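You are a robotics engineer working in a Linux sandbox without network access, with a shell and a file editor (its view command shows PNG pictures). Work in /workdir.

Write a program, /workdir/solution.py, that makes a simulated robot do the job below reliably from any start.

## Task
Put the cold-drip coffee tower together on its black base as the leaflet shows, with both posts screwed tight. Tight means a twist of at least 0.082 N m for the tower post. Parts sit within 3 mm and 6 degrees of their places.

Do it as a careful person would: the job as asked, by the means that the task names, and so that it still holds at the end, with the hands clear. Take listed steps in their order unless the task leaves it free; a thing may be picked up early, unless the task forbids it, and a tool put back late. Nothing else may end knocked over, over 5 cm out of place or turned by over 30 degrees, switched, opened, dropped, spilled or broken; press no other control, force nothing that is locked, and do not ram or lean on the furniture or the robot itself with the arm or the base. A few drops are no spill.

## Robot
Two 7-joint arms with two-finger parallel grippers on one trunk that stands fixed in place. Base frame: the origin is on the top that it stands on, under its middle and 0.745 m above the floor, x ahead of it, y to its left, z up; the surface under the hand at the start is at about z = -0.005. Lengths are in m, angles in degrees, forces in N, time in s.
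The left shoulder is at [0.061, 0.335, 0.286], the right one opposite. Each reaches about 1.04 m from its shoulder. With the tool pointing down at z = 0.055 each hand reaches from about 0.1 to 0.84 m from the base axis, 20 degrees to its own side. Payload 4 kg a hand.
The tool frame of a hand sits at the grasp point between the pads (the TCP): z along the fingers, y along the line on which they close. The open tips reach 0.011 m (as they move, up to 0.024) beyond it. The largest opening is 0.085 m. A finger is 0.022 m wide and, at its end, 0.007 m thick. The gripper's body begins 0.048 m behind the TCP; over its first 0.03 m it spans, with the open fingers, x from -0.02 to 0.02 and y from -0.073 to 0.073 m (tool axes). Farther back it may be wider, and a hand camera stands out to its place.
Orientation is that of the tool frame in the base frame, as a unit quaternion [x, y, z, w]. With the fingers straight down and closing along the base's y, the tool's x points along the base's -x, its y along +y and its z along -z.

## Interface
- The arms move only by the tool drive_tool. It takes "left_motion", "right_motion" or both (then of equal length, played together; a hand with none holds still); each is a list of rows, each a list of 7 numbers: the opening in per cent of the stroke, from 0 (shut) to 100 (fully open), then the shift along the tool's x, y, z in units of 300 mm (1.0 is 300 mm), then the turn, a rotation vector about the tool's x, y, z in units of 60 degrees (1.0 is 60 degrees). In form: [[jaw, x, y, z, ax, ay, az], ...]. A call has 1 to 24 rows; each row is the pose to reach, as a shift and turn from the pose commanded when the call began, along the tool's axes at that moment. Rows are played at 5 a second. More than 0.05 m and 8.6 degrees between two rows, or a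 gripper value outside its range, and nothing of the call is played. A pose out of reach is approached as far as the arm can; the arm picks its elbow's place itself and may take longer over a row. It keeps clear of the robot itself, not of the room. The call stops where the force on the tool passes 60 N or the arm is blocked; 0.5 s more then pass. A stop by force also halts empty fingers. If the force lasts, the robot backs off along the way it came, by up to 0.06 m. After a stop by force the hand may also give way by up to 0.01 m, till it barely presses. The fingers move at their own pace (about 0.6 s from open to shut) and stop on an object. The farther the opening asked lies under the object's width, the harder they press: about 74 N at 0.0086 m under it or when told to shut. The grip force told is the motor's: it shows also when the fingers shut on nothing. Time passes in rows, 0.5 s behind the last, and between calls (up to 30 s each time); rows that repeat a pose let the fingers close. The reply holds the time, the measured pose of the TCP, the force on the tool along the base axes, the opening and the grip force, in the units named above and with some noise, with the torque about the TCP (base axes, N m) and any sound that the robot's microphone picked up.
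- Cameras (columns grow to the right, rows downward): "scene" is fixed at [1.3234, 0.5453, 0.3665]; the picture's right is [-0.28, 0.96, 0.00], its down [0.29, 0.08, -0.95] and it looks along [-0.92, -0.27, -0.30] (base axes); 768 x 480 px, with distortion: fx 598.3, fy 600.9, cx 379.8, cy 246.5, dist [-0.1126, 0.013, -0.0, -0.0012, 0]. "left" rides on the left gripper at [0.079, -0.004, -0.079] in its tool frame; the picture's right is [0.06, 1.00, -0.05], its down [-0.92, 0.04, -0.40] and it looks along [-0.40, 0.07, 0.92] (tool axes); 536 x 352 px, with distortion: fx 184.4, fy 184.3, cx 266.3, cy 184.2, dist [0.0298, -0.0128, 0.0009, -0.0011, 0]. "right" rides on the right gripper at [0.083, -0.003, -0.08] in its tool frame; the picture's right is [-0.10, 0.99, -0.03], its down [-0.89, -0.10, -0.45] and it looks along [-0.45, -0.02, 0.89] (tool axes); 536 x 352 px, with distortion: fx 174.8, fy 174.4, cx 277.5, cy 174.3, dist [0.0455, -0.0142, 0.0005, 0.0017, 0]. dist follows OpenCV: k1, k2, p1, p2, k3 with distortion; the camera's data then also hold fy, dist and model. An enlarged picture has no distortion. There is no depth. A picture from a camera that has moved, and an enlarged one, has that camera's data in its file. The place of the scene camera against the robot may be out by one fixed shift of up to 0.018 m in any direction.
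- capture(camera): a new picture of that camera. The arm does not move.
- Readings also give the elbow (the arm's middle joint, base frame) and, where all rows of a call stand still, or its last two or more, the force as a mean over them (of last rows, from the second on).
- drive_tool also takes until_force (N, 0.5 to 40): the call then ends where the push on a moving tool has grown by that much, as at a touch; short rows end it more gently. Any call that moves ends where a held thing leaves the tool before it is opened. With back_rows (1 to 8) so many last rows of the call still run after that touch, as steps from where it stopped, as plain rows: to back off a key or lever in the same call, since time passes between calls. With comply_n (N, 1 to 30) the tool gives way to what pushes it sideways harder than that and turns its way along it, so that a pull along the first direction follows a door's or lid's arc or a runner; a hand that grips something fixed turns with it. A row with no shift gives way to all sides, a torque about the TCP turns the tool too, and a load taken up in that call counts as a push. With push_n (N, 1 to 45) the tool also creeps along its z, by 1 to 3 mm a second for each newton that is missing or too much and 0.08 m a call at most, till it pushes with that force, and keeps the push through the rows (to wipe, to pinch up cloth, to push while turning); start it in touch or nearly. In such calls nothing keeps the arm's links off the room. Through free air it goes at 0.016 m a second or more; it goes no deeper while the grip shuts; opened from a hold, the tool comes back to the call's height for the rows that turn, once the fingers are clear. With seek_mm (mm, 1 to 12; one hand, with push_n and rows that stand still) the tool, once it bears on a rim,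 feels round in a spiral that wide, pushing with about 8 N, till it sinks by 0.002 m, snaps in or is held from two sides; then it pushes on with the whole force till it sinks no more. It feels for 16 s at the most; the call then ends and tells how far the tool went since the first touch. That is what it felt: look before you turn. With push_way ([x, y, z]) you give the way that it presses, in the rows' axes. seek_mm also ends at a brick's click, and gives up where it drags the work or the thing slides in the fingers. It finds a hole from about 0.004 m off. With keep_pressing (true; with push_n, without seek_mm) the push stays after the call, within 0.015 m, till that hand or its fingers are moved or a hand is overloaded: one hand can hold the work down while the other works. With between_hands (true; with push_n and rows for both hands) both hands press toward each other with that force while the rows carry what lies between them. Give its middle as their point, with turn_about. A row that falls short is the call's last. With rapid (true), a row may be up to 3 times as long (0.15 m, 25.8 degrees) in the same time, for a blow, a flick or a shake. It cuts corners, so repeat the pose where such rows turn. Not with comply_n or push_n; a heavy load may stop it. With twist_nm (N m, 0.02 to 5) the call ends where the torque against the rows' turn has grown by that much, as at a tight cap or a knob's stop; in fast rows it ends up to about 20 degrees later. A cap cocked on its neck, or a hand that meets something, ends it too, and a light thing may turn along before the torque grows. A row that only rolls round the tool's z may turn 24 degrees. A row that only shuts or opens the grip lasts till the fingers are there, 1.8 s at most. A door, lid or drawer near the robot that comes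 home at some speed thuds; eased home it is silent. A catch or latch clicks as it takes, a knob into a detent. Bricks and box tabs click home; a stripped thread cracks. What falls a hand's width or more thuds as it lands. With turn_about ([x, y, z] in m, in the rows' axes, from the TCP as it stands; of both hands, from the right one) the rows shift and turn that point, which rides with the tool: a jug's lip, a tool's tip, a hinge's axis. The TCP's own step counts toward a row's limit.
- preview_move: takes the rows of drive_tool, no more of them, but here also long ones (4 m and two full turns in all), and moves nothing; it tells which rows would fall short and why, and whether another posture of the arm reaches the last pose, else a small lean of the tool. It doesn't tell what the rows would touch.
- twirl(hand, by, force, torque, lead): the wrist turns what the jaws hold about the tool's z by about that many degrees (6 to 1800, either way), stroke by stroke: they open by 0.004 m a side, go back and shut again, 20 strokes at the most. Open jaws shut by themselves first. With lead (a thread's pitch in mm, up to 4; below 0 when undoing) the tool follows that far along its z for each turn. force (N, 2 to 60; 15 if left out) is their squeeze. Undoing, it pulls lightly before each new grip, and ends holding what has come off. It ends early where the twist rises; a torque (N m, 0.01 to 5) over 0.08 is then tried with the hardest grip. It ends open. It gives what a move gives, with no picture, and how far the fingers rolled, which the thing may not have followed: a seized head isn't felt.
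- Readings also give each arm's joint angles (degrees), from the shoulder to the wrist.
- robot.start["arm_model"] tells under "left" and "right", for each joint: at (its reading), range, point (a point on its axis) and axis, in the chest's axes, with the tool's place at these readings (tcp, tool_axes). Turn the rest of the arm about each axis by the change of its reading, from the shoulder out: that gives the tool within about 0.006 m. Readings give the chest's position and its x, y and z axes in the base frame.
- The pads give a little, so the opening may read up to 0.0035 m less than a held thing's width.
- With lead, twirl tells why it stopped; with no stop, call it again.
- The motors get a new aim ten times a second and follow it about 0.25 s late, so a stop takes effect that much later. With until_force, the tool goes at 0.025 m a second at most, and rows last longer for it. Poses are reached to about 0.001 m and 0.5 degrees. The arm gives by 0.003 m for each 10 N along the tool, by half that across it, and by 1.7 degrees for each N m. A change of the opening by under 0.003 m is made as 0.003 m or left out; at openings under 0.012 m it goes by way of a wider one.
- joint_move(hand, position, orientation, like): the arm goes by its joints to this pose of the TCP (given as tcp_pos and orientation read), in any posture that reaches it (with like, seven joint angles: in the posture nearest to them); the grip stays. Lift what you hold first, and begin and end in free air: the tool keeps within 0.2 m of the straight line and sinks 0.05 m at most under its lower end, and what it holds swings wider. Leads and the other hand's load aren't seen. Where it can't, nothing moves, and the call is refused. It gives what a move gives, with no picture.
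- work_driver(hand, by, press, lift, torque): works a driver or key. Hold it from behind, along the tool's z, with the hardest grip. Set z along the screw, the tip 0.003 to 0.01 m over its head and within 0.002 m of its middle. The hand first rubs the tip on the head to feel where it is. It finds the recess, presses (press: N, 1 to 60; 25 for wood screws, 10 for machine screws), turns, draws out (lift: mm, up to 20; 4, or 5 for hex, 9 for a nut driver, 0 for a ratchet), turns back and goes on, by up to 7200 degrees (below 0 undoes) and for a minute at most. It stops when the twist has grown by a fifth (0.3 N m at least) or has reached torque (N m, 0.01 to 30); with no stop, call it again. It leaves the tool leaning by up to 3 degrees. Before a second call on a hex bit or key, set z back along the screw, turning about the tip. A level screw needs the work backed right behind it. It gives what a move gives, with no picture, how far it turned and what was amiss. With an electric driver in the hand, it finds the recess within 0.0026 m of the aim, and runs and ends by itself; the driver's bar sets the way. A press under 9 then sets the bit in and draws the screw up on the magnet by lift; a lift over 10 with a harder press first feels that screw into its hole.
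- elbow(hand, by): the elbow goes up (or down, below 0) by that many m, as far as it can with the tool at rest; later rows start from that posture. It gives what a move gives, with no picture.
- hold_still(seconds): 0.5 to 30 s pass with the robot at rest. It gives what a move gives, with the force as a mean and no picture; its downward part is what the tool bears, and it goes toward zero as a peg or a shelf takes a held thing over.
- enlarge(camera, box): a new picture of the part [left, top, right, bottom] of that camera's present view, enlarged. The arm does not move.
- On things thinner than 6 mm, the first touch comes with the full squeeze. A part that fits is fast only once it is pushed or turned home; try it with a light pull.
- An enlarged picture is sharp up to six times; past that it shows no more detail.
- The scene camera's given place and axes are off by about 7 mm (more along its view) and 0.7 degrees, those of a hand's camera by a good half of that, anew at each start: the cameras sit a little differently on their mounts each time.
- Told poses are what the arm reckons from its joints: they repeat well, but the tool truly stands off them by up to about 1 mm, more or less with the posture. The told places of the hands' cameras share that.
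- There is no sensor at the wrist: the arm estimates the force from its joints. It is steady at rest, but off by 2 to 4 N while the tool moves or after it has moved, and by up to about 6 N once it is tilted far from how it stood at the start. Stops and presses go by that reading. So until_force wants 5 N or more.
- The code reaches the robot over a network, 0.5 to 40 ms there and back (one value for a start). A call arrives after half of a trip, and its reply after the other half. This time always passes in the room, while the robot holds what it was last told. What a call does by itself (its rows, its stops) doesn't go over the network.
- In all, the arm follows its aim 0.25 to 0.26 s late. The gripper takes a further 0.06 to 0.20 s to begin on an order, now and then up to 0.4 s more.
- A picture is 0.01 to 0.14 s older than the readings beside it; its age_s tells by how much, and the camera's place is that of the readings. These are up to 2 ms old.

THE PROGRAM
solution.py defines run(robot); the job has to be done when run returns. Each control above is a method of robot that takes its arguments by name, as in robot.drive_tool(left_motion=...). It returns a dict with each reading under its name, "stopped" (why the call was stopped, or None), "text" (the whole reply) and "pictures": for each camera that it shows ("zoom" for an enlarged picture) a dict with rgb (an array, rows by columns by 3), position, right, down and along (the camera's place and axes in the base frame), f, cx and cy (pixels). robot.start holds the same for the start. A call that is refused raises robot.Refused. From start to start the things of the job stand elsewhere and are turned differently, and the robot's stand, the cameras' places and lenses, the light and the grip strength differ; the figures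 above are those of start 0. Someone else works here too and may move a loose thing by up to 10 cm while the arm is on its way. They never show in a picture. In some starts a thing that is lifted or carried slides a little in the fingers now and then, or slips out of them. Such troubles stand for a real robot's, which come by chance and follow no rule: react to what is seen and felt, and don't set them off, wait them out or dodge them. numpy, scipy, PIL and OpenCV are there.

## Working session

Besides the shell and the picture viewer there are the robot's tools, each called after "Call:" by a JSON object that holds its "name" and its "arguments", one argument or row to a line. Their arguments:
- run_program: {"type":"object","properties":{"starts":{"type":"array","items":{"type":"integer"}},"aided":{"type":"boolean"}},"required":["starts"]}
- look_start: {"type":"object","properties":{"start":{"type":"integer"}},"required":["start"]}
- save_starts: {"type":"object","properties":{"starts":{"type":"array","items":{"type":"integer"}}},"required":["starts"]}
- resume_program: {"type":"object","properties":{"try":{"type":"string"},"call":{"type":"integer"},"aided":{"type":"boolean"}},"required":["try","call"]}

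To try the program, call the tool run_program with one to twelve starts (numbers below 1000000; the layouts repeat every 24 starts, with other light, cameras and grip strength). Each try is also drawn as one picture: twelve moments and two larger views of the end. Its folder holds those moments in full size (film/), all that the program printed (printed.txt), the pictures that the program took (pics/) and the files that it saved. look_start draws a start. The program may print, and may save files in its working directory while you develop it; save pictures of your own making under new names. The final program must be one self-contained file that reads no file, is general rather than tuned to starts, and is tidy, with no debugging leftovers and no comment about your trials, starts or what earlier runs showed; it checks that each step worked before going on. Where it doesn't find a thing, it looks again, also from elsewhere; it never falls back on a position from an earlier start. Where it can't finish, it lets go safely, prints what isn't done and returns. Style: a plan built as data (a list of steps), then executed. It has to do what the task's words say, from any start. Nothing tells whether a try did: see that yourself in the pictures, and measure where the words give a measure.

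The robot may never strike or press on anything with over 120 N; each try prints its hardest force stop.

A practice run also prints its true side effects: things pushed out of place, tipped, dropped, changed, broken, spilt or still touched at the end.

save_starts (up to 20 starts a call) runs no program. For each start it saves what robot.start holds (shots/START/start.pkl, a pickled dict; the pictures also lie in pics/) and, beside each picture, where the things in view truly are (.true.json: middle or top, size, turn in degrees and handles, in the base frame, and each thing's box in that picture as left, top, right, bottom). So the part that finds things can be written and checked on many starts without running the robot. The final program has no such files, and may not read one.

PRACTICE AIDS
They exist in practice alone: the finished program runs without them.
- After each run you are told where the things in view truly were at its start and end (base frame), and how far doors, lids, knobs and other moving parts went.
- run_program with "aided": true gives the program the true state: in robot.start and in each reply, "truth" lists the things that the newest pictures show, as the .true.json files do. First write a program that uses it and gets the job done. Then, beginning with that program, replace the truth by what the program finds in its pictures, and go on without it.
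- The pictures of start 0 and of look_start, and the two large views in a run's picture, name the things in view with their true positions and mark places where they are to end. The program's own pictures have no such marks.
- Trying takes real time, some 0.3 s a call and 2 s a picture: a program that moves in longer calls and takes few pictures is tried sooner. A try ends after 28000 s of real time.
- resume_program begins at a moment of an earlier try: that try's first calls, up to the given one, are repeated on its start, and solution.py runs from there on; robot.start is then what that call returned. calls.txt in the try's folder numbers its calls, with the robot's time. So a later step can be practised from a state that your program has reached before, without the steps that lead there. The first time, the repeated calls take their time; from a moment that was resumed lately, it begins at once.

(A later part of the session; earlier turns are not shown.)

```bash
cd /workdir && cat src/50_routes* src/60_bench*
```

```text
# ------------------------------------------------------------------ routes

FAR = 30 * MM


class Lump:
    """An obstacle made of spheres."""

    def __init__(self, spheres):
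        self.centres, self.radii = spheres[:, :3], spheres[:, 3]
        self.bounds = (self.centres - spheres[:, 3:]).min(0), (self.centres + spheres[:, 3:]).max(0)

    def distance(self, points):
        return (cdist(points, self.centres) - self.radii).min(1)


def trunk_lumps(other, elbow):
    """The trunk, and the other arm up to its elbow with the room that the robot keeps round it."""
    return [Lump(spheres) for spheres in COLUMNS + [chain(other.shoulder, elbow, 0.088, 10)]]


def robot_lumps(arm):
    """The parts of the robot that this arm has to keep off."""
    other = arm.rig.other(arm)
    wrist = other.tool[:3, 3] - HAND * other.tool[:3, 2]
    hand = carried(other.tool, np.vstack([chain((0, 0, -0.04), (0, 0, -HAND), 0.075, 6), (0.06, 0, -0.12, 0.06)]))
    return trunk_lumps(other, other.elbow) + [Lump(hand), Lump(chain(wrist, other.elbow, 0.06, 7))]


def clearance(spheres, obstacles, floor):
    """The least gap, up to FAR, between each set of spheres and the obstacles or the floor."""
    flat = spheres.reshape(-1, 4)
    centres, reach = flat[:, :3], flat[:, 3:] + FAR
    bottom = flat[:, 2] - flat[:, 3]
    gap = np.minimum(bottom - floor, FAR)
    for obstacle in obstacles:
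        low, high = obstacle.bounds
        near = np.flatnonzero(bottom < high[2] + FAR)
        near = near[np.abs(flat[near, 0] - (low[0] + high[0]) / 2) < (high[0] - low[0]) / 2 + reach[near, 0]]
        near = near[(np.abs(centres[near] - (low + high) / 2) < (high - low) / 2 + reach[near]).all(1)]
        if len(near):
            gap[near] = np.minimum(gap[near], obstacle.distance(centres[near]) - flat[near, 3])
    return gap.reshape(spheres.shape[:-1]).min(-1)


def sweep(arm, stations, stride):
    """Tool poses along straight lines in the joints through the stations."""
    joints = np.vstack([np.linspace(a, b, 40) for a, b in zip(stations, stations[1:])])
    tools = arm.forward(joints)
    turns = norm((tools[1:, :3, :3] - tools[:-1, :3, :3]).reshape(-1, 9)) / np.sqrt(2)
    done = np.r_[0, np.cumsum(np.maximum(norm(np.diff(tools[:, :3, 3], axis=0)), 0.29 * turns))]
    marks = np.linspace(0, done[-1], int(done[-1] / stride) + 2)
    return arm.forward(np.stack([np.interp(marks, done, column) for column in joints.T], -1))


def route(arm, goal, obstacles, floor, cruise):
    """Rows of tool poses, if any, that lead up, across (over the cruise level, if possible) and down to the goal."""
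    obstacles = obstacles + robot_lumps(arm)
    width = arm.width if arm.held else arm.opening

    def gaps(tools, level):
        return clearance(arm.spheres(tools, width, arm.held), obstacles, level)

    def heights(end, level, margin):
        """The poses straight over one end that can be reached from it and have that margin."""
        tools = shift(z=np.arange(0, 0.4, 0.01)) @ end
        gap, spare = gaps(tools, floor), arm.posture(tools)[2]
        least = np.clip(np.maximum.accumulate(gap) - MM, -MM if end is goal else -FAR, MM)
        tools = tools[np.cumprod((gap >= least) & (spare >= min(spare[0] - 1, -3))) > 0]
        tools = np.concatenate([tools[:-1:3], tools[-1:]])
        return tools[gaps(tools, level) > margin]

    detours = np.random.default_rng(0).normal(size=(25, 7)) * (16, 10, 0, 22, 15, 18, 35)
    detours[0] = 0
    for level, margin in ((cruise, 20 * MM), (floor, 20 * MM), (floor, 9 * MM)):
        options = []
        for a, b in itertools.product(heights(arm.tool, level, margin), heights(goal, level, margin)):
            first, last = arm.posture(a)[0], arm.posture(b)[0]
            options += [(a[2, 3] + b[2, 3] + 0.004 * norm(detour), a, b, [first, (first + last) / 2 + detour, last])
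                        for detour in detours]
        for _, a, b, stations in sorted(options, key=lambda option: option[0])[:900]:
            tools = sweep(arm, stations, 14 * MM)
            spare = arm.posture(tools)[2]
            if spare.min() >= min(spare[0], spare[-1], 0) - 1 and gaps(tools[::4], level).min() > margin \
                    and gaps(tools, level).min() > margin:
                across = sweep(arm, stations, (28 if arm.held else 40) * MM)
                return [np.concatenate([line(arm.aim, a, 30 * MM), across]), line(b, goal, 25 * MM)]
    return []


def vantages(arm, point, distance):
    """Tool poses from which the hand's camera looks at the point from that distance."""
    sights = np.concatenate([[turn("y", 180)]] + [turn("z", np.arange(0, 360, 30)) @ turn("y", 180 - tilt)
                                                  for tilt in (12, 24, 36, 48)])
    from_lens = turn("y", 12) @ shift(*-arm.camera.mount[:3, 3])
    rolls = shift(z=-distance) @ turn("z", np.arange(0, 360, 15)) @ from_lens
    return (shift(*point) @ sights[:, None] @ rolls).reshape(-1, 4, 4)


def nearest_free(arm, tools, wanted, obstacles, floor):
    """Of the poses that the arm can take with room to spare, the one turned most nearly as wanted."""
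    tools = tools[arm.posture(tools)[2] > 6]
    tools = tools[np.argsort(norm((tools - wanted)[:, :3, :3].reshape(-1, 9)))]
    for batch in np.array_split(tools, len(tools) // 40 + 1) if len(tools) else ():
        free = clearance(arm.spheres(batch, held=arm.held), obstacles + robot_lumps(arm), floor) > 22 * MM
        if free.any():
            return batch[free][0]
    return None


# ------------------------------------------------------------------- bench

# Each hand's survey: the place looked at along and across the base, and the tool's two leans and roll.
SURVEY = {
    "left": [(-0.05, 0.04, 0, 0, 90), (0, 0.02, 0, 0, -90), (0.25, 0.03, -10, -20, -90), (-0.25, 0.03, 0, 15, -90)],
    "right": [(0.28, 0.05, 10, 0, 90), (0.05, 0, 0, 0, 180), (-0.08, 0, 0, 0, 0), (-0.25, 0.06, 30, 5, 90)],
}
CEILING = 0.28


def grid(xs, ys, zs):
    return np.stack(np.meshgrid(xs, ys, zs), -1).reshape(-1, 3)


def best_of(fits):
    return max(fits, key=lambda found: found.score * min(1, found.seen / 0.2))


class Bench:
    """What is known of the bench, and the ways to look at it and to move over it."""

    def __init__(self, rig):
        self.rig, self.floor = rig, CEILING
        self.fixed, self.loose, self.built = [], [], {}
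        self.base, self.mat_colour, self.clutter = None, None, 0.0
        self.chance = np.random.default_rng(0)

    @property
    def mat(self):
        return next(thing for thing in self.fixed if thing.kind == "mat")

    def things(self, but=None):
        return [thing for thing in self.fixed + self.loose + list(self.built.values()) if thing is not but]

    def obstacles(self, but=None):
        """The things, and the room under the built shelves, which no hand reaches from above."""
        return self.things(but) + [Thing("shade", thing.pose @ shift(z=-SHAPES["shade"].top * thing.scale), thing.scale)
                                   for thing in self.built.values() if not thing.shape.round]

    def near(self, thing, but=None):
        """The things that may hide this one."""
        return [other for other in self.things(but or thing) if other.kind not in ("mat", "stick", "leaflet")
                and (other in self.built.values() or norm(other.middle - thing.middle) < 0.15 + other.extent)]

    def way(self, arm, goal):
        """The way to a pose, passing over the loose parts, since any of them may have been moved."""
        return route(arm, goal, self.things(), self.floor, self.floor + 0.1 if arm.held else CEILING)

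    def travel(self, arm, goal):
        legs = self.way(arm, goal)
        if not legs:
            raise Trouble("there is no free way for the arm")
        arm.follow(legs[0])
        arm.raise_elbow()
        arm.follow(legs[1])

    def is_parked(self, arm):
        return norm(arm.tool[:3, 3] - arm.home[:3, 3]) < 0.02

    def park(self, arm):
        """Take an arm home, after the other one if that is in its way."""
        other = self.rig.other(arm)
        if self.is_parked(arm):
            return
        if not self.is_parked(other) and not self.way(arm, arm.home):
            self.travel(other, other.home)
        self.travel(arm, arm.home)
        if abs(arm.joints[2]) > 30:
            arm.swing(arm.home)

    def aim(self, arm, point, distance, wanted):
        """Bring the hand's camera to look at a point, if it can get there."""
        goal = nearest_free(arm, vantages(arm, point, distance), wanted, self.things(), CEILING)
        if goal is not None:
            self.travel(arm, goal)
        return goal is not None

    def area(self, pitch, margin=0.0):
        """Points over the mat and the table round it."""
        points = grid(np.arange(-0.09, 1.1, pitch), np.arange(-0.79, 0.8, pitch), self.base.pose[2, 3])
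        u, v, _ = within(self.base.pose, points).T
        return points[np.maximum(abs(u) - 0.47, abs(v - 0.03) - 0.26) < margin + pitch / 2]

    def holders(self, base):
        return [Thing(kind, base.pose @ shift(*np.multiply(at, base.scale)), base.scale) for kind, *at in HOLDERS]

    def guess_base(self, pictures):
        """The base, roughly, from pictures of cameras that are not yet calibrated."""
        guesses = [Thing("base", shift(z=0.025) @ turn("z", yaw), 0.96 * MM) for yaw in range(0, 180, 6)]
        patches = [(x, y, 0.2) for x in (0.3, 0.7) for y in (-0.2, 0.2)]
        places = search(guesses, grains(pictures, (0.5, 0, 0), 3 * MM), patches, 8 * MM, 12)
        slack = dict(shifts=(6, 6, 6), turns=(0, 0, 3), doubt=5 * MM)
        rough = best_of(fit(place.at(place.pose @ turn("z", flip)), pictures, **slack)
                        for place in places for flip in (0, 180)).thing
        found = best_of(fit(Thing("base", rough.pose @ turn("z", flip), scale * MM), pictures, **slack)
                        for flip in (0, 180) for scale in (0.9, 0.93, 0.96, 0.99, 1.02))
        mat = fit(self.holders(found.thing)[0], pictures, (3, 3, 3), (0, 0, 1), doubt=5 * MM)
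        return found.thing if found.score > 0.4 and mat.score > 0.12 else None

    def find_base(self, pictures):
        table = grid(np.arange(0.1, 0.9, 0.04), np.arange(-0.4, 0.4, 0.04), 0.02)
        self.base = self.guess_base(pictures)
        for arm in self.rig.arms.values():
            if self.base is None and self.aim(arm, (0.45, 0.3 * arm.shoulder[1], 0.02), 0.46, arm.home):
                pictures = pictures + [arm.camera.mosaic(table)]
                self.park(arm)
                self.base = self.guess_base(pictures)
        if self.base is None:
            raise Trouble("the black base is not to be seen")

    def calibrate(self, pictures, things, anchors, doubts):
        """Fit the base and the things, then the cameras to them, with less doubt each round."""
        things = [self.base] + things
        for doubt in doubts:
            fits = [fit(thing, pictures, [1 + doubt] * 3, (0, 0, 0 if thing.shape.round else 0.3 + doubt / 2),
                        others=self.near(thing), doubt=doubt * MM) for thing in things]
            adjust([found for found in fits if found.score > 0.35 or found is fits[0]], anchors)
            for thing, found in zip(things, fits):
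                thing.pose, thing.scale = found.thing.pose, fits[0].thing.scale

    def line_up(self, picture):
        """Shift a fixed camera across its view until it has the base in its place."""
        frame = pose(picture.pose[:3, :3], self.base.middle)
        starts = grid(np.arange(-32, 33, 8), np.arange(-32, 33, 8), 0) * MM @ frame[:3, :3].T
        found = best_of(fit(Group([self.base], shift(*start)), [picture], (3, 3, 6), (0.3, 0.3, 0.5), frame, starts=4)
                        for start in starts)
        note("line up", found.score, np.round(step_between(frame, found.thing.pose @ frame) / ([MM] * 3 + [DEG] * 3), 2))
        picture.camera.fix = inv(picture.told) @ inv(found.thing.pose) @ picture.pose

    def follow_tower(self, pictures, hiding=()):
        """Measure the base anew, for it is loose; what is built goes with it."""
        others = self.near(self.base) + list(hiding)
        for spread in (0, 8, 25, 60):
            steps = self.chance.normal(size=(2 * spread + 1, 6)) * spread * (MM, MM, 0, 0, 0, DEG / 2)
            found = best_of(fit(self.base.at(nudged(self.base.pose, step)), pictures, (off, off, 0), (0, 0, 0.7 * off),
                                None, others, 0.7 * MM, 20, 600) for step in steps for off in (1, 5))
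            note("  tower", found.score, found.seen, np.round(step_between(self.base.pose, found.thing.pose) / ([MM] * 3 + [DEG] * 3), 2))
            if found.quality > 0.68:
                moved = found.thing.pose @ inv(self.base.pose)
                for thing in [self.base, *self.built.values()]:
                    thing.pose = moved @ thing.pose
                return
        raise Trouble("the base is not where it was")

    def anchor(self, picture):
        """The fit of a hand's open fingers in a picture of its own camera."""
        pads = Thing("pads", picture.told @ inv(picture.camera.mount) @ shift(y=0.28 * MM), MM)
        picture.blockers = picture.blockers[:0]
        starts = grid((-3, 0, 3), (-2, 2), (-3, 0, 3)) * MM
        found = best_of(fit(pads.at(pads.pose @ shift(*start)), [picture], (2, 2, 2), (0.3, 0.3, 0.3),
                            doubt=0.02 * MM, starts=20) for start in starts)
        return [found._replace(thing=pads)] if found.score > 0.72 else []

    def overview(self):
        room = grid(np.arange(0.1, 0.85, 0.04), np.arange(-0.42, 0.47, 0.04), (0, 0.12, 0.25))
        return self.rig.cameras["scene"].mosaic(room)

    def tour(self, arm, stray=0, spread=1):
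        """Pictures of the bench from one hand; the places may stray from the usual ones and be spread wider."""
        for view in SURVEY[arm.name]:
            u, v, side, ahead, roll = view + stray * self.chance.normal(size=5) * (0.04, 0.04, 10, 10, 20)
            wanted = self.base.pose @ turn("x", side) @ turn("y", ahead) @ turn("z", roll) @ turn("x", 180)
            points = apply(self.base.pose, np.array([(u * spread, v, 0), (u, v, 0)]))
            if any(self.aim(arm, point, 0.44, wanted) for point in points):
                yield arm.camera.mosaic(self.area(0.02, 0.1 * (stray + spread)))

    def survey(self):
        """Look over the whole bench with all cameras."""
        rig, fingers = self.rig, []
        first = [arm.camera.first_picture() for arm in rig.arms.values()]
        for arm in rig.arms.values():
            arm.drive(shift(z=max(0, CEILING + 0.08 - arm.tool[2, 3])) @ arm.tool)
        for arm in rig.arms.values():
            arm.swing(arm.home)
        pictures = [self.overview()]
        self.find_base(first + pictures)
        for arm in rig.arms.values():
            for picture in self.tour(arm):
                if pictures[-1].camera is not arm.camera:
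                    fingers.append(arm.camera.close_up(apply(arm.tool, SHAPES["pads"].points * MM)))
                pictures.append(picture)
            self.park(arm)
        self.study(pictures, fingers)

    def review(self, spread, hints):
        """Look over the bench again and find what has moved; hints are steps whose part may be near its seat."""
        pictures = [self.overview()]
        for arm in self.rig.arms.values():
            arm.opening = STROKE
            pictures += self.tour(arm, 1, spread)
            self.park(arm)
        self.take_stock(pictures, hints)

    def take_stock(self, pictures, hints):
        self.follow_tower(pictures)
        known = [self.refined(thing, pictures, thing) for thing in self.loose]
        for step in reversed(PLAN):
            if step.name in self.built and step.kind != "post" and self.is_on_top(self.built[step.name]):
                found = self.seated(self.built[step.name], pictures, 0.3 * MM)
                if found.seen > 0.8 and (found.quality < 0.55 or not self.sits(found.thing, step)):
                    note("DISPLACED", step.name, found.quality, found.seen)
                    del self.built[step.name]
                    hints = hints + [step]
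        self.loose = []
        self.accept(known, 0.8)
        self.locate(pictures, hints, known + [self.refined(self.seat(step), pictures) for step in hints])

    def is_on_top(self, part):
        """Whether nothing is built over the part."""
        return not any(other.bounds[1][2] > part.bounds[1][2] and norm((other.middle - part.middle)[:2]) < part.extent
                       for other in self.built.values() if other.kind != "post")

    def seat(self, step):
        """The part as the plan wants it."""
        base = self.base
        return Thing(step.kind, base.pose @ shift(*np.multiply((step.x, step.y, step.z), base.scale)), base.scale)

    def seated(self, part, pictures, doubt):
        """The fit of a part that is built in: where it was put, unless it clearly is askew."""
        lean, twist = min(1, 50 / part.shape.extent), 0 if part.shape.round else 0.5
        snug, askew = (fit(part, pictures, (k, k, k), (k * lean, k * lean, twist), part.pose, self.near(part),
                           doubt, 10 * k, 900) for k in (1, 4))
        note("  sits", part.kind, snug.score, askew.score, snug.seen, *[np.round(step_between(part.pose, f.thing.pose) / ([MM] * 3 + [DEG] * 3), 1) for f in (snug, askew)])
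        return askew if askew.score > snug.score + 0.08 else snug

    def sits(self, thing, step):
        """Whether the thing is the step's part, on its seat."""
        seat = self.seat(step)
        off = thing.middle - seat.middle
        ends = 0 if thing.shape.round else abs(thing.pose[:3, 0] @ seat.pose[:3, 1]) * thing.extent
        return thing.kind == step.kind and max(norm(off[:2]), off[2], -off[2] / 2, ends) < 2.8 * MM \
            and angle(thing.axis, UP) < 5

    def study(self, pictures, fingers):
        """Calibrate the cameras and find everything in the survey's pictures."""
        anchors = [found for picture in fingers for found in self.anchor(picture)]
        adjust([], anchors)
        self.calibrate([picture for picture in pictures if picture.camera.arm], [], anchors, (5, 2.5))
        for picture in pictures:
            if not picture.camera.arm:
                self.line_up(picture)
        self.calibrate(pictures, [], anchors, [2.5])
        anchors = [found for picture in fingers for found in self.anchor(picture)]
        for doubt in (2, 1.2, 0.7):
            self.calibrate(pictures, self.holders(self.base)[:5], anchors, [doubt])
        self.fixed = [self.base] + self.holders(self.base)
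        self.floor = self.base.point(0, 0, TABLE_Z)[2]
        self.mat_colour = colour(fit(self.mat, pictures, (1, 1, 1), (0, 0, 0)))
        self.fixed.append(self.find_leaflet(pictures))
        self.locate(pictures, [], [])
        self.calibrate(pictures, self.holders(self.base)[:5] + self.loose, anchors, (0.5, 0.3))
        self.fixed[1:-1] = self.holders(self.base)
        self.loose = [self.settled(thing) for thing in self.loose]
        if not self.missing():
            self.clutter = bustle(self.unexplained(pictures), self.area(0.01, np.inf), [])

    def level(self, z):
        """A pose at x = y = 0, turned like the base and z of its millimetres over it."""
        return pose(self.base.pose[:3, :3], (0, 0, self.base.point(0, 0, z)[2]))

    def find_leaflet(self, pictures):
        scale, foot = self.base.scale, self.base.point(0, -210, 0)
        guesses = [Thing("leaflet", self.level(TABLE_Z) @ turn("z", yaw) @ turn("x", -60) @ shift(y=-150 * scale), scale)
                   for yaw in range(-20, 21, 2)]
        edges = grains(pictures, foot, 2.5 * MM)
        places = search(guesses, edges, [(*foot[:2], 0.13)], 5 * MM, 2)
        return best_of(fit(place, pictures, (4, 4, 1), (1, 0, 1), frame=pose(self.base.pose[:3, :3], place.middle))
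                       for place in places).thing

    def guesses(self, kind, tilts, levels):
        """The part at x = y = 0, tilted to all sides and with its lowest point on each level."""
        shape, things = SHAPES[kind], []
        for tilt, z in itertools.product(tilts, levels):
            count = int(np.clip(0.8 * shape.extent * (np.sin(tilt * DEG) if shape.round else 1), 1, 90))
            for yaw in np.arange(0, 360 if tilt else 180, 360 / count):
                thing = Thing(kind, self.level(z) @ turn("z", yaw) @ turn("x", tilt), self.base.scale)
                things.append(thing.at(shift(*-thing.middle[:2], thing.pose[2, 3] - thing.skin()[:, 2].min()) @ thing.pose))
        return things

    def rating(self, found):
        """About 1 for a true find, by its outline, its colour and whether it rests on something."""
        if found.seen < 0.25:
            return 0.0
        thing, tint = found.thing, colour(found) - self.mat_colour
        off = np.abs(np.array([tint.mean(), tint[0] - tint[1]]) - LOOKS[thing.kind]) / (0.35, 0.15)
        odd = min(np.maximum(off - 1, 0).sum(), 4) * (0.1 if thing.axis[2] > 0.9 else 0.04)
        points = thing.skin(300)
        on_mat = (np.abs(within(self.mat.pose, points)[:, :2]) < (self.mat.shape.stretch - 3) * thing.scale).all(1)
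        gaps = [max(0, other.distance(points).min()) for other in self.things()
                if norm(other.middle - thing.middle) < other.extent + thing.extent]
        gap = min([(points[:, 2] - self.floor - on_mat * self.mat.shape.top * thing.scale).min()] + gaps)
        return (found.quality - odd - np.clip(40 * abs(gap) - 0.1, 0, 0.4) - 0.1 / (1 + 2 * found.seen)
                + 0.03 * (thing.axis[2] - 1))

    def overlaps(self, thing, depth):
        """Whether the thing would stand deeper than that in a known one, or round it."""
        for other in self.things():
            if other.kind not in ("mat", "stick") and norm(other.middle - thing.middle) < other.extent + thing.extent:
                inside = min(other.distance(thing.skin()).min(), thing.distance(other.skin()).min()) < -depth
                apart = norm(other.middle - thing.middle) / thing.scale
                if inside or (other in self.loose and apart < max(other.shape.girth, thing.shape.girth) + 4):
                    return True
        return Lump(np.vstack(COLUMNS)).distance(thing.middle[None])[0] < 0

    def refined(self, thing, pictures, but=None):
        """Fit a rough guess again and again while that helps."""
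        found, others = Fit(thing, 0.0, 0.0, []), self.near(thing, but)
        lean = min(5, 150 / thing.shape.extent)
        turns = (lean, lean, 0 if thing.shape.round else 2)
        for _ in range(3):
            frame = pose(found.thing.pose[:3, :3], found.thing.middle)
            again = fit(found.thing, pictures, (2.5, 2.5, 2.5), turns, frame, others, starts=6, most=150)
            gain, found = again.score - found.score, best_of([again, found])
            if gain < 0.03 or found.score < 0.27:
                break
        return found

    def likeliest(self, found):
        """The best of a fit and its look-alikes: turned end for end and, if it is long or lies, slid along its axis."""
        pictures = [t.picture for t in found.traces]
        slides = range(-32, 33, 8) if found.thing.kind == "post" or abs(found.thing.axis[2]) < 0.8 else [0]
        fits = [found] + [self.refined(thing.at(thing.pose @ shift(z=slide * thing.scale)), pictures)
                          for slide in slides for thing in (found.thing, found.thing.flipped())]
        note("   alike", np.array([self.rating(f) for f in fits]))
        return max(fits, key=self.rating)

    def settled(self, thing):
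        """The thing set plumb, if it is so within what the cameras can tell."""
        if thing.kind in TWO_SIDED and thing.axis[2] < 0:
            thing = thing.flipped()
        if angle(thing.axis, UP) > 90 / thing.shape.extent:
            return thing
        plumb = thing.at(aligned(thing.pose, UP))
        return plumb.at(shift(*thing.middle - plumb.middle) @ plumb.pose)

    def missing(self):
        """How many parts of each kind are neither built in nor known to lie about."""
        return (Counter(step.kind for step in PLAN if step.action == "put")
                - Counter(thing.kind for thing in [*self.loose, *self.built.values()]))

    def is_outdone(self, found, fits):
        """Whether a fit may well show just a piece of a taller part that is missing too."""
        thing, least = found.thing, max(0.72, self.rating(found) - 0.2)
        return any(rival.thing.shape.top > thing.shape.top and norm((rival.thing.middle - thing.middle)[:2]) < 8 * MM
                   and rival.thing.kind in self.missing() and self.rating(rival) > least for rival in fits)

    def accept(self, fits, least):
        """Take the best fits of missing parts for true, down to that rating."""
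        fits = [found for found in fits if found.quality > least - 0.1]
        for found in sorted(fits, key=self.rating, reverse=True):
            if found.thing.kind in self.missing() and self.rating(found) > least - 0.1 \
                    and not self.overlaps(found.thing, (30 if found.thing.kind == "post" else 6) * MM):
                found = self.likeliest(found)
                if self.rating(found) > least and not (self.overlaps(found.thing, 3 * MM) or self.is_outdone(found, fits)):
                    self.loose.append(self.settled(found.thing))
                    note("found", found.thing.kind, self.rating(found), np.round(found.thing.middle / MM), angle(found.thing.axis, UP))

    def unexplained(self, pictures):
        screens = [thing for thing in self.fixed + self.loose if thing.shape.round or thing.kind == "leaflet"]
        return grains(pictures, self.base.middle, 2 * MM, self.things(), screens)

    def clues(self, edges):
        """Places (x, y) where something unknown seems to lie, the likeliest first."""
        points = self.area(0.01, np.inf)
        thick = bustle(edges, points, [thing for thing in self.built.values() if thing.middle[2] > self.floor + 0.06])
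        thick = (thick - 0.8 * self.clutter) / (1 + (self.mat.distance(points) / 0.2) ** 2)
        while thick.max() > 0:
            point = points[thick.argmax()]
            note("   clue", np.round(point[:2] / MM), 100 * thick.max())
            thick[norm(points - point) < 45 * MM] = 0
            yield point[:2]

    def near_misses(self, fits):
        """Places (x, y) of the best fits of missing parts that have not been good enough."""
        fits = [found for found in fits if found.thing.kind in self.missing() and found.quality > 0.55
                and not self.overlaps(found.thing, 6 * MM)]
        return [found.thing.middle[:2] for found in sorted(fits, key=self.rating)[-1:]]

    def candidates(self, kind, edges, tilts, levels, patches, count):
        """Fits of the part at its best few places."""
        pitch = (4 if SHAPES[kind].extent < 70 else 6) * MM
        places = search(self.guesses(kind, tilts, levels), edges, patches, pitch, 25)
        places = [place for place in places if not self.overlaps(place, 7 * MM)][:count]
        return [self.refined(place, list(edges)) for place in places]

    def locate(self, pictures, hints, fits):
        """Look for the missing parts: standing anywhere, then lying or at any tilt where there are clues."""
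        patches = [(x, y, 0.07) for x, y, _ in self.area(0.14)]
        for _ in range(2):
            edges = self.missing() and self.unexplained(pictures)
            for kind, count in self.missing().items():
                levels = [MAT_Z, TABLE_Z if SHAPES[kind].round else MAT_Z + 12]
                fits = fits + self.candidates(kind, edges, [0], levels, patches, 3 + 2 * count)
            self.accept(fits, 0.8)
        seats = [(self.seat(step).middle[:2], step.z + np.arange(0, max(45, step.rims[0] + 7), 7)) for step in hints]
        for count, depth, any_tilt in ((4, 5, False), (2, 16, False), (4, 8, True), (2, 25, False), (16, 4, False)):
            if not self.missing():
                return
            edges = self.unexplained(pictures)
            places = [*self.near_misses(fits), *itertools.islice(self.clues(edges), count)]
            for place, levels in [(place, [TABLE_Z, MAT_Z, MAT_Z + 10, 0]) for place in places] + seats:
                for kind in self.missing():
                    shape = SHAPES[kind]
                    tilts = range(0, 181, 12) if any_tilt else {0, 12, 90, *shape.rests()}
                    patch = (*place, 0.02 + 0.4 * MM * shape.extent)
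                    fits = fits + self.candidates(kind, edges, tilts, levels, [patch], depth)
                self.accept(fits, 0.75)
        self.accept(fits, 0.58)
```

```bash
cd /workdir && cat src/70_grasps* src/80_build* src/90_run*
```

```text
# ------------------------------------------------------------------ grasps

# Where a part may be gripped: half its width there, the height at which the pads
# hold it, the lowest that they reach, and how much worse that is than the best grip.
GRIPS = {
    "post": [(6.6, 211, 193, 0), (9.5, 96, 78, 2)],
    "cork pad": [(28.9, 10.5, 5.8, 0)],
    "tamper": [(13.9, 43, 32, 0)],
    "carafe": [(26.9, 58, 47, 0)],
    "funnel": [(27.9, 15.5, 10, 0)],
    "dark shelf": [(28, 4, -2, 0), (28, 5.5, 1.8, 0.5)],
    "cup": [(27, 56, 45, 0)],
    "basket": [(28, 47.5, 42, 0)],
    "spreader": [(26.9, 14.5, 10, 0)],
    "pale shelf": [(28, 4, -4, 0), (28, 5.5, 1.8, 1)],
    "valve": [(20.9, 43, 34, 0)],
    "knob": [(10.9, 13, 5, 0)],
    "flask": [(28, 73, 62, 0)],
    "lid": [(9.9, 23.5, 17.5, 0)],
}
TILTS = [0] + [way * tilt for tilt in (7, 15, 23, 31, 39, 46, 53, 61, 69, 78) for way in (1, -1)]
REACH_IN, LET_GO = (13 * MM, 7 * MM), 8 * MM

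Grasp = namedtuple("Grasp", "pose width tilt cost")
Choice = namedtuple("Choice", "thing arm grasp spin opening seat cost")


def bite(width, tilt, drop):
    """The tool, tilted about y, with the origin between its pads and their lowest corner so far under it."""
    sine, cosine = abs(np.sin(tilt * DEG)) + 1e-9, np.cos(tilt * DEG)
    from_side = min(11 * MM, drop / (2 * sine))
    from_tip = min(18 * MM, (drop - from_side * sine) / cosine)
    return turn("y", 180 + tilt) @ shift(np.sign(tilt) * (11 * MM - from_side), 0, from_tip - finger_tip(width))


def grasps(thing):
    """Poses of the tool in the part's frame, the best first; one that has toppled may be taken by any wall."""
    shape, scale, options = thing.shape, thing.scale, []
    offsets = [0] if shape.round else [0, -10, 10, -15, 15, -20, 20, -30, 30, -42, 42]
    for (half, hold, low, cost), tilt, offset in itertools.product(GRIPS[thing.kind], TILTS, offsets):
        tool = shift(offset * scale, 0, hold * scale) @ bite(2 * half * scale, tilt, (hold - low) * scale)
        options.append(Grasp(tool, 2 * half * scale, tilt, cost + abs(tilt) / 25 + abs(offset) / 50))
    lean = angle(thing.axis, UP)
    walls = shape.walls() if shape.round and lean > 30 else []
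    for (half, hold), way, tilt, drop in itertools.product(walls, (lean, -lean), range(-60, 61, 12), (8, 4)):
        tool = shift(z=hold * scale) @ turn("y", way) @ bite(2 * half * scale, tilt, drop * MM)
        cost = 6 - drop / 4 + abs(tilt) / 50 + abs(hold - shape.middle[2]) / 25 + (shape.girth - half) / 10
        options.append(Grasp(tool, 2 * half * scale, way + tilt, cost))
    return sorted(options, key=lambda grasp: grasp.cost)


def spins(thing):
    """The turns about its axis that leave a part as it is."""
    return turn("z", np.arange(0, 360, 10 if thing.shape.round else 180))


def strain(arm, tools, widths, rise, obstacles, floor):
    """How awkward it is to work at each tool pose and to rise from it; infinite where it cannot be done."""
    costs, slant = np.full(len(tools), np.inf), np.abs(tools[:, 2, 1])
    able = (slant < 0.55) & (tools[:, 2, 2] < 0)
    if able.any():
        joints, _, spare = arm.posture(tools)
        spare = np.minimum(spare, arm.posture(shift(z=rise) @ tools)[2])
        able &= spare > 0
    if able.any():
        other = arm.rig.other(arm)
        fingers = clearance(carried(tools[able], np.vstack([finger_spheres(w) for w in widths])),
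                            obstacles + [Lump(spheres) for spheres in COLUMNS], floor)
        body = clearance(arm.spheres(tools[able], max(widths))[:, len(finger_spheres(0)):],
                         obstacles + trunk_lumps(other, other.posture(other.home)[1]), floor)
        cost = (3 * np.exp(-fingers / (2.5 * MM)) + 6 * np.exp(-body / (7 * MM)) + 3 * np.exp(-spare[able] / 8)
                + 8 * slant[able] + np.abs(joints[able, 6]) / 400 + np.abs(joints[able, 4]) / 150)
        costs[able] = np.where((fingers > 0.5 * MM) & (body > 1.5 * MM), cost, np.inf)
    return costs


def easiest_seat(bench, arm, thing, grasp, seats, rise, most):
    """The least awkward seat for this grasp, and its cost; seats are sets of poses with their costs."""
    best = None
    for poses, cost in seats:
        if cost < most:
            costs = cost + strain(arm, poses @ grasp.pose, (grasp.width, grasp.width + LET_GO), rise,
                                  bench.obstacles(thing), bench.floor)
            if costs.min() < most:
                best, most = poses[costs.argmin()], costs.min()
    return best, most


def choose(bench, thing, seats, rise, whim, most_tilt=np.inf):
    """The least awkward arm and grasp that take the part to one of the seats; whim varies the choice."""
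    obstacles, turns = bench.obstacles(thing), spins(thing)
    best = Choice(thing, None, None, None, None, None, np.inf)
    dislike = {arm: 0.3 * bench.is_parked(arm) + whim * bench.chance.random() for arm in bench.rig.arms.values()}
    for grasp, arm in itertools.product(grasps(thing), dislike):
        cost = grasp.cost + dislike[arm] + whim * bench.chance.random()
        if cost > best.cost or abs(grasp.tilt) > most_tilt:
            continue
        hand = np.vstack([finger_spheres(grasp.width + MM), body_spheres(grasp.width, arm.camera.mount)])
        if clearance(carried(thing.pose @ grasp.pose, hand), [thing], -1) < 0:
            continue
        picks = np.array([strain(arm, thing.pose @ turns @ grasp.pose, (grasp.width, grasp.width + gap), 0.06,
                                 obstacles, bench.floor) + 1.5 * k for k, gap in enumerate(REACH_IN)])
        picks += whim * bench.chance.random(len(turns)) / 2
        cost += picks.min()
        if cost < best.cost:
            gap, spin = np.unravel_index(picks.argmin(), picks.shape)
            seat, more = easiest_seat(bench, arm, thing, grasp, seats, rise, best.cost - cost)
            if seat is not None:
                best = Choice(thing, arm, grasp, turns[spin], grasp.width + REACH_IN[gap], seat, cost + more)
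    return best


# ---------------------------------------------------------------- building

TOUCH, SQUEEZE = 6.0, 7 * MM
TORQUE, PITCH, HOLD_DOWN = 0.15, 1.25, 15.0
ATTEMPTS = 8
# Where a part that has caught on a rim is tried next, in millimetres.
TRIES = [(0, 0), (0, 0), (0.5, 0), (-0.5, 0), (0, 0.5), (0, -0.5), (0.8, 0.8), (-0.8, -0.8), (0.8, -0.8), (-0.8, 0.8)]


class Builder:
    """Carries out the steps of the plan."""

    def __init__(self, bench):
        self.bench, self.rig = bench, bench.rig
        self.done, self.attempt = [], 0

    def sight(self, arm, thing):
        """Measure a part from the hand that is about to take it."""
        picture = arm.camera.close_up(thing.skin())
        lean = 0.1 if angle(thing.axis, UP) < 0.3 else 1.5
        found = fit(thing, [picture], (2, 2, 0.5), (lean, lean, 0 if thing.shape.round else 1),
                    others=self.bench.near(thing), doubt=0.05 * MM)
        note("  sight", found.score, found.seen, self.bench.rating(found), np.round((found.thing.middle - thing.middle) / MM, 1))
        if found.quality < 0.62:
            raise Trouble("it is not where it was")
        thing.pose = found.thing.pose

    def over(self, arm, tool, thing, gap=18 * MM):
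        """The tool's pose raised along its pads until the fingers clear the thing."""
        way = UP - tool[2, 1] * tool[:3, 1]
        tips = carried(tool, finger_spheres(arm.opening))[:, 2].min()
        return shift(*way / way[2] * max(0, thing.bounds[1][2] + gap - tips)) @ tool

    def reach(self, arm, thing, hold, opening):
        """Bring the open fingers round a part; hold is the tool's pose in its frame."""
        self.bench.park(self.rig.other(arm))
        arm.opening = opening
        self.bench.travel(arm, self.over(arm, thing.pose @ hold, thing))
        self.sight(arm, thing)
        arm.drive(self.over(arm, thing.pose @ hold, thing, 10 * MM))
        arm.ease(thing.pose @ hold)
        self.sight(arm, thing)
        arm.settle(thing.pose @ hold, (0, 0, 0), 0.4 * MM, 0.5)

    def pick(self, choice):
        thing, arm, width = choice.thing, choice.arm, choice.grasp.width
        thing.pose = thing.pose @ choice.spin
        self.reach(arm, thing, choice.grasp.pose, choice.opening)
        arm.grip(max(0, width - SQUEEZE))
        note("  grip", arm.width / MM, width / MM)
        if not -3.5 * MM < arm.width - width < 2.5 * MM:
            arm.grip(choice.opening)
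            raise Trouble("the fingers have not closed on it")
        self.bench.loose.remove(thing)
        arm.held = thing.at(inv(arm.tool) @ thing.pose)
        arm.lift(55 * MM)

    def views(self, arm, step, part, height):
        """Pictures of a part at its seat, each set right by the guides at that height over it.

        Also returns the drift: how the hand's camera sees the guides moved.
        """
        bench, seat = self.bench, self.bench.seat(step)
        rim = shift(z=height) @ seat.pose
        low = part.shape.skin[:150, 2]
        points = np.vstack([part.skin()[low < 120], seat.at(rim).skin()[low < 20]])
        nearest = [bench.built.get(name, bench.base) for name in step.guides]
        tower = [thing for thing in [bench.base, *bench.built.values()] if thing is not part]
        drifts = {}
        for camera in (arm.camera, self.rig.cameras["scene"]):
            if camera.arm:
                slack = (1.5, 1.5, 0.8), (0.1, 0.1, 0.3), rim
            else:
                slack = (1.5, 1.5, 0), (0, 0, 0), pose(camera.pose[:3, :3], rim[:3, 3])
            for guides, margin in ((nearest, 14 * MM), (tower, 50 * MM)):
                picture = camera.close_up(points, margin)
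                others = [other for other in bench.near(part) + [part] if other not in guides]
                found = fit(Group(guides), [picture], *slack, others, 0.05 * MM, most=900)
                note("  anchor", camera.name, len(guides), found.score, found.seen, np.round(step_between(rim, found.thing.pose @ rim) / ([MM] * 3 + [DEG] * 3), 2))
                if found.score > 0.36 and found.seen > 0.025:
                    picture.nudge = inv(picture.pose) @ inv(found.thing.pose) @ picture.pose
                    drifts[picture] = found.thing.pose
                    break
            if not drifts:
                raise Trouble("its seat is not to be seen")
        return list(drifts), next(iter(drifts.values()))

    def weigh_up(self, arm, pictures, tool):
        """Measure how the part lies in the fingers; tool is the hand's pose as the pictures have it."""
        load = arm.held.at(tool @ arm.held.pose)
        lean, twist = min(1, 50 / load.shape.extent), 0 if load.shape.round else 0.4
        frame = aligned(tool @ shift(z=finger_tip(arm.width) - 8 * MM), -load.axis)
        slides = shift(z=-np.arange(0, min(load.shape.top / 3, 35), 6) * MM)
        firm, *slid = (fit(load.at(slide @ load.pose), pictures, (0.8 * k, 0.7, 0.6 * k), (0.3, lean * k, twist), frame,
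                           self.bench.near(load), 0.05 * MM, 10 * k, 900)
                       for k, slide in [(1, slides[0])] + [(5, slide) for slide in slides])
        found = best_of(slid) if best_of(slid).score > firm.score + 0.04 else firm
        held = found.thing.at(inv(tool) @ found.thing.pose)
        note("  held", firm.score, best_of(slid).score, found.seen, np.round(step_between(arm.held.pose, held.pose) / ([MM] * 3 + [DEG] * 3), 2))
        if found.quality < 0.55:
            raise Trouble("it is not in the fingers as it was")
        arm.held = held

    def measure(self, arm, step, rim):
        """Measure the held part against its seat; returns the seat as this arm has to aim for it."""
        pictures, drift = self.views(arm, step, arm.load, rim)
        self.weigh_up(arm, pictures, inv(drift) @ arm.tool)
        seat = self.bench.seat(step).pose
        guide = self.bench.built.get(step.guides[0])
        if guide and guide.kind != "post":
            off = (guide.middle - seat[:3, 3])[:2]
            seat = shift(*unit(off) * max(0, norm(off) - 0.25 * MM)) @ seat
        return drift @ seat

    def tool_for(self, arm, seat, height):
        """The pose, turned the least from the present one, that holds the part so high over the seat."""
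        load = arm.load.pose
        if arm.held.shape.round:
            lean = max(angle(load[:3, 2], seat[:3, 2]), 1e-6)
            axes = aligned(load, seat[:3, 2] + (load[:3, 2] - seat[:3, 2]) * min(1, 0.4 / lean))
        else:
            axes = seat @ turn("z", 0 if load[:3, 0] @ seat[:3, 0] > 0 else 180)
        return pose(axes[:3, :3], seat[:3, 3] + height * UP) @ inv(arm.held.pose)

    def lower(self, arm, seat, height, stride=1.1 * MM, force=TOUCH):
        """Go down until the part is at that height over the seat or touches; returns by how much it is short."""
        stopped = arm.drive(shift(z=seat[2, 3] + height - arm.load.pose[2, 3]) @ arm.tool, stride, until_force=force)
        note("  lower", height / MM, np.round((arm.load.pose[:3, 3] - seat[:3, 3]) / MM, 2), bool(stopped), arm.force)
        return arm.load.pose[2, 3] - seat[2, 3] - height

    def pass_rim(self, arm, step, seat, rim, goal):
        """Get the part past a rim and down to a height, lifting and measuring it again wherever it catches."""
        for x, y in np.multiply(TRIES, MM):
            target = self.tool_for(arm, seat, rim + 2.5 * MM) @ shift(x, y)
            arm.settle(target, arm.held.pose[:3, 3], 0.15 * MM, 1 if arm.held.shape.round else 0.12)
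            if rim - goal < 12 * MM:
                short = self.lower(arm, seat, goal - 2 * MM) - 2 * MM
            elif (short := self.lower(arm, seat, rim - 7 * MM)) < 3.5 * MM:
                self.lower(arm, seat, goal + 3 * MM, 3.3 * MM, 10)
                short = self.lower(arm, seat, goal - 2 * MM) - 2 * MM
            if short < 2.2 * MM:
                return seat
            arm.lift(seat[2, 3] + rim + 5 * MM - arm.load.pose[2, 3])
            seat = self.measure(arm, step, rim)
        raise Trouble("it catches on its way down")

    def watch_base(self, arm):
        cameras = (arm.camera, self.rig.cameras["scene"])
        self.bench.follow_tower([camera.close_up(self.bench.base.skin(), 25 * MM) for camera in cameras],
                                [arm.load] if arm.held else [])

    def place(self, step, choice):
        bench, arm, seat = self.bench, choice.arm, self.bench.seat(step).pose
        rims, short = np.multiply(step.rims, arm.held.scale), choice.seat[2, 3] - seat[2, 3]
        near = rims[0] + 18 * MM
        top = max(thing.bounds[1][2] for thing in [bench.base, *bench.built.values()]) - seat[2, 3]
        clear = near + 20 * MM if step.kind == "post" else max(near, top + 12 * MM)
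        aside = shift(y=0 if arm.held.extent < 0.07 else arm.held.shape.girth * arm.held.scale + 10 * MM)
        bench.travel(arm, shift(z=clear - short) @ choice.seat @ choice.grasp.pose @ aside)
        self.watch_base(arm)
        if clear > near + 10 * MM:
            self.weigh_up(arm, [arm.camera.close_up(arm.load.skin())], arm.tool)
            target = self.tool_for(arm, bench.seat(step).pose, near)
            gap = clearance(arm.spheres(shift(z=short - near) @ target), bench.things(), bench.floor)
            note("  gap", gap / MM)
            if gap < -0.5 * MM:
                raise Trouble("the hand would touch the tower")
            arm.ease(shift(z=clear - near) @ target @ aside)
            arm.ease(target @ aside)
        seat = self.measure(arm, step, rims[0])
        for rim, goal in zip(rims, [*rims[1:] + 6 * MM, short]):
            seat = self.pass_rim(arm, step, seat, rim, goal)
        arm.held = None
        bench.built[step.name] = bench.seat(step)
        try:
            arm.grip(choice.grasp.width + LET_GO)
            self.inspect(arm, step)
        except Trouble:
            bench.loose.append(bench.built.pop(step.name))
            raise

    def inspect(self, arm, step):
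        """Draw the hand back and see how the part sits."""
        part = self.bench.built[step.name]
        arm.drive(self.over(arm, arm.tool, part), 10 * MM)
        self.watch_base(arm)
        found = self.bench.seated(part, self.views(arm, step, part, 0)[0], 0.1 * MM)
        if found.quality < 0.55 or not self.bench.sits(found.thing, step):
            raise Trouble("it does not sit as it should")
        if step.kind != "post":
            part.pose = shift(*(found.thing.middle - part.middle)[:2]) @ part.pose

    def free_places(self, thing):
        """Sets of poses, with their costs, in which a part can be left: standing, about to fall upright, or lying."""
        bench, mat, shape = self.bench, self.bench.mat, thing.shape
        spots = apply(mat.pose, grid(np.arange(-360, 361, 40), np.arange(-120, 121, 40), mat.shape.top) * mat.scale)
        others = [other for other in bench.things(thing) if other is not mat]
        lying = min(shape.rests(), key=lambda tilt: abs(tilt - 90))
        leans = [0] if not shape.round else [0, lying] if lying < 120 else [0, 30, 50, 65, 76]
        headings, places = turn("z", np.arange(0, 360, 10)), []
        if thing.kind == "valve":
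            leans = [lying]
            places = [(shift(z=(stand.shape.top - 22) * stand.scale) @ stand.pose @ headings, 0)
                      for stand in bench.fixed if stand.kind == "stand" and POSTS[1] in bench.built]
        for lean in leans:
            radius = (thing.extent if lean else shape.radius * thing.scale) + 15 * MM
            gaps = clearance(np.c_[spots + 10 * MM * UP, np.full(len(spots), radius)][:, None], others, -1)
            costs = 5 * norm(spots - bench.base.middle) + (FAR - gaps) / (10 * MM) + lean / 8
            tilted = [thing.at(turn("y", way)) for way in {lean, -lean}]
            poses = np.concatenate([headings @ shift(*-part.middle[:2], -part.skin(None)[:, 2].min()) @ part.pose
                                    for part in tilted])
            places += [(shift(*spots[k]) @ poses, costs[k]) for k in np.argsort(costs)[:8] if gaps[k] > -10 * MM]
        return places

    def set_down(self, arm):
        """Leave what the hand holds on a free place."""
        bench = self.bench
        with contextlib.suppress(Trouble):
            self.weigh_up(arm, [arm.camera.close_up(arm.load.skin())], arm.tool)
        grasp = Grasp(inv(arm.held.pose), arm.width, 0, 0)
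        place, _ = easiest_seat(bench, arm, arm.held, grasp, self.free_places(arm.held), 0.06, np.inf)
        if place is None:
            raise Trouble("there is no place to put it down")
        note("  set down", np.round(place[:3, 3] / MM), angle(place[:3, 2], UP))
        bench.travel(arm, shift(z=40 * MM) @ place @ grasp.pose)
        if self.lower(arm, place, 3 * MM, 3.3 * MM) < 2 * MM:
            self.lower(arm, place, -15 * MM)
        self.let_go(arm)

    def let_go(self, arm):
        part, arm.held = arm.load, None
        self.bench.loose.append(self.bench.settled(part))
        arm.grip(arm.width + LET_GO)
        arm.drive(self.over(arm, arm.tool, part), 10 * MM)

    def best_choice(self, things, seats_for, rise):
        choices = (choose(self.bench, thing, seats_for(thing), rise, 1.5 * max(0, self.attempt - 1)) for thing in things)
        return min((choice for choice in choices if choice.arm), key=lambda choice: choice.cost, default=None)

    def move_aside(self, things):
        """Take one of the things to a free place; returns whether there is a way to."""
        choice = self.best_choice(things, self.free_places, 0.06)
        if choice:
            note(choice.thing.kind, "aside", choice.arm.name, choice.grasp.tilt, choice.cost)
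            self.pick(choice)
            self.set_down(choice.arm)
            if angle(self.bench.loose[-1].axis, UP) > 10:
                self.look_again()
        return bool(choice)

    def put(self, step):
        """Bring a part to its seat; where no one grasp serves, first move it or its neighbour aside."""
        bench = self.bench
        for _ in range(4):
            seat, parts = bench.seat(step), [thing for thing in bench.loose if thing.kind == step.kind]
            if not parts:
                raise Trouble("it is not to be seen")
            for part in parts:
                if bench.sits(part, step):
                    note(step.name, "is there")
                    bench.loose.remove(part)
                    bench.built[step.name] = seat
                    return
            seats = [(shift(z=short * MM) @ seat.pose @ spins(seat), short / 8) for short in step.short]
            choice = self.best_choice(parts, lambda thing: seats, step.rims[0] * seat.scale + 0.03)
            if choice:
                note(step.name, choice.arm.name, choice.grasp.tilt, choice.grasp.pose[0, 3] / MM, choice.cost)
                self.pick(choice)
                self.place(step, choice)
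                return
            neighbours = [thing for thing in bench.loose
                          if thing not in parts and thing.distance(parts[0].skin()).min() < 20 * MM]
            if not (self.move_aside(parts) or self.move_aside(neighbours)):
                break
        raise Trouble("there is no way to take it")

    def hold_down(self, arm):
        """Press the base down with shut fingers, clear of the other hand as it turns."""
        bench, other = self.bench, self.rig.other(arm)
        wrist = other.tool[:3, 3] - HAND * other.tool[:3, 2]
        swept = np.vstack([chain(other.tool[:3, 3] + 0.04 * UP, wrist, 0.09, 6), chain(wrist, other.elbow, 0.12, 5),
                           np.r_[other.tool[:3, 3] + 0.13 * UP, 0.14]])
        axes = np.array([turn("z", heading) @ turn("y", 180 + tilt)
                         for heading in range(0, 360, 20) for tilt in (-50, -35, -20, 20, 35, 50)])
        tips = carried(axes, finger_spheres(0))
        lowest = tips[np.arange(len(axes)), tips[..., 2].argmin(1)]
        spots = apply(bench.base.pose, grid((-80, -15, 15, 50, 80), (-55, 5, 55), 0) * bench.base.scale)
        levers = norm((spots - other.tool[:3, 3])[:, :2])
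        tools = pose(axes[:, :3, :3], spots[:, None] - lowest[:, :3] + (lowest[:, 3:] + 4 * MM) * UP).reshape(-1, 4, 4)
        costs = strain(arm, tools, [0], 0.1, bench.things() + [Lump(swept)], bench.floor)
        costs += np.repeat(0.25 / levers, len(axes))
        note("  hold down", arm.name, costs.min(), np.round(within(bench.base.pose, tools[costs.argmin(), :3, 3]) / MM), angle(tools[costs.argmin(), :3, 2], -UP))
        if costs.min() == np.inf:
            raise Trouble("the other hand cannot hold the base")
        arm.grip(0)
        bench.travel(arm, shift(z=40 * MM) @ tools[costs.argmin()])
        arm.ease(tools[costs.argmin()])
        arm.follow([arm.aim] * 8, push_n=HOLD_DOWN, push_way=(-arm.tool[2, :3]).tolist(), keep_pressing=True)

    def tighten(self, step):
        """Screw a post down until it takes the torque again without turning on."""
        bench = self.bench
        post = bench.built[step.name]
        choice = choose(bench, post, [(post.pose @ spins(post), 0)], 0.06, 2 * self.attempt, 0)
        if not choice.arm:
            raise Trouble("no hand can reach it from above")
        arm, helper = choice.arm, self.rig.other(choice.arm)
        note("tighten", arm.name)
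        self.reach(arm, post, choice.spin @ choice.grasp.pose, choice.opening)
        self.hold_down(helper)
        for _ in range(7):
            rolled, reached = arm.twirl(by=900, force=20, torque=TORQUE, lead=PITCH)
            if reached and rolled < 75:
                break
        else:
            raise Trouble("it does not come tight")
        post.pose = bench.seat(step).pose
        helper.lift(30 * MM)
        arm.grip(choice.opening)
        self.inspect(arm, step)
        bench.park(helper)

    def stand_back(self):
        """Put down what the hands hold, straight below if there is no better place, and draw them clear."""
        for arm in sorted(self.rig.arms.values(), key=lambda arm: arm.held is None):
            if arm.held:
                with contextlib.suppress(Trouble):
                    self.set_down(arm)
            if arm.held:
                arm.drive(shift(z=self.bench.floor - arm.load.bounds[0][2]) @ arm.tool, 3.3 * MM, until_force=TOUCH)
                self.let_go(arm)
            if arm.width > arm.opening + 2 * MM:
                arm.grip(arm.width + LET_GO)
            self.bench.park(arm)

    def look_again(self):
        """Stand back and see how things are; a part that is off its seat has to be put there again."""
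        self.stand_back()
        self.bench.review(1 + 0.8 * (self.attempt % 2), self.undone()[:1])
        self.done = [step for step in self.done if step.name in self.bench.built]

    def undone(self):
        return [step for step in PLAN if step not in self.done]

    def build(self):
        """Do the steps in their order, looking again after each trouble and after the last one."""
        troubles, unsure = Counter(), bool(self.bench.missing())
        while self.undone() or unsure:
            task = "look over the bench"
            try:
                if unsure:
                    self.look_again()
                    unsure = False
                    continue
                step = self.undone()[0]
                task = f"{step.action} the {step.name}"
                self.attempt = troubles[task]
                self.carry_out(step)
                unsure = not self.undone()
            except Trouble as trouble:
                print(f"Could not {task}: {trouble}.")
                note("TROUBLE", task, trouble)
                troubles[task] += 1
                unsure = True
                if troubles[task] == ATTEMPTS:
                    raise

    def carry_out(self, step):
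        getattr(self, step.action)(step)
        self.done.append(step)


def run(robot):
    bench = Bench(Rig(robot))
    builder = Builder(bench)
    try:
        bench.survey()
        builder.build()
        print("The tower is built.")
    except Trouble as trouble:
        undone = [f"{step.action} the {step.name}" for step in builder.undone()] or ["the last check"]
        print(f"Stopped, as {trouble}. Not done: {', '.join(undone)}.")
    try:
        builder.stand_back()
    except Trouble as trouble:
        print(f"The hands are not clear: {trouble}.")
```

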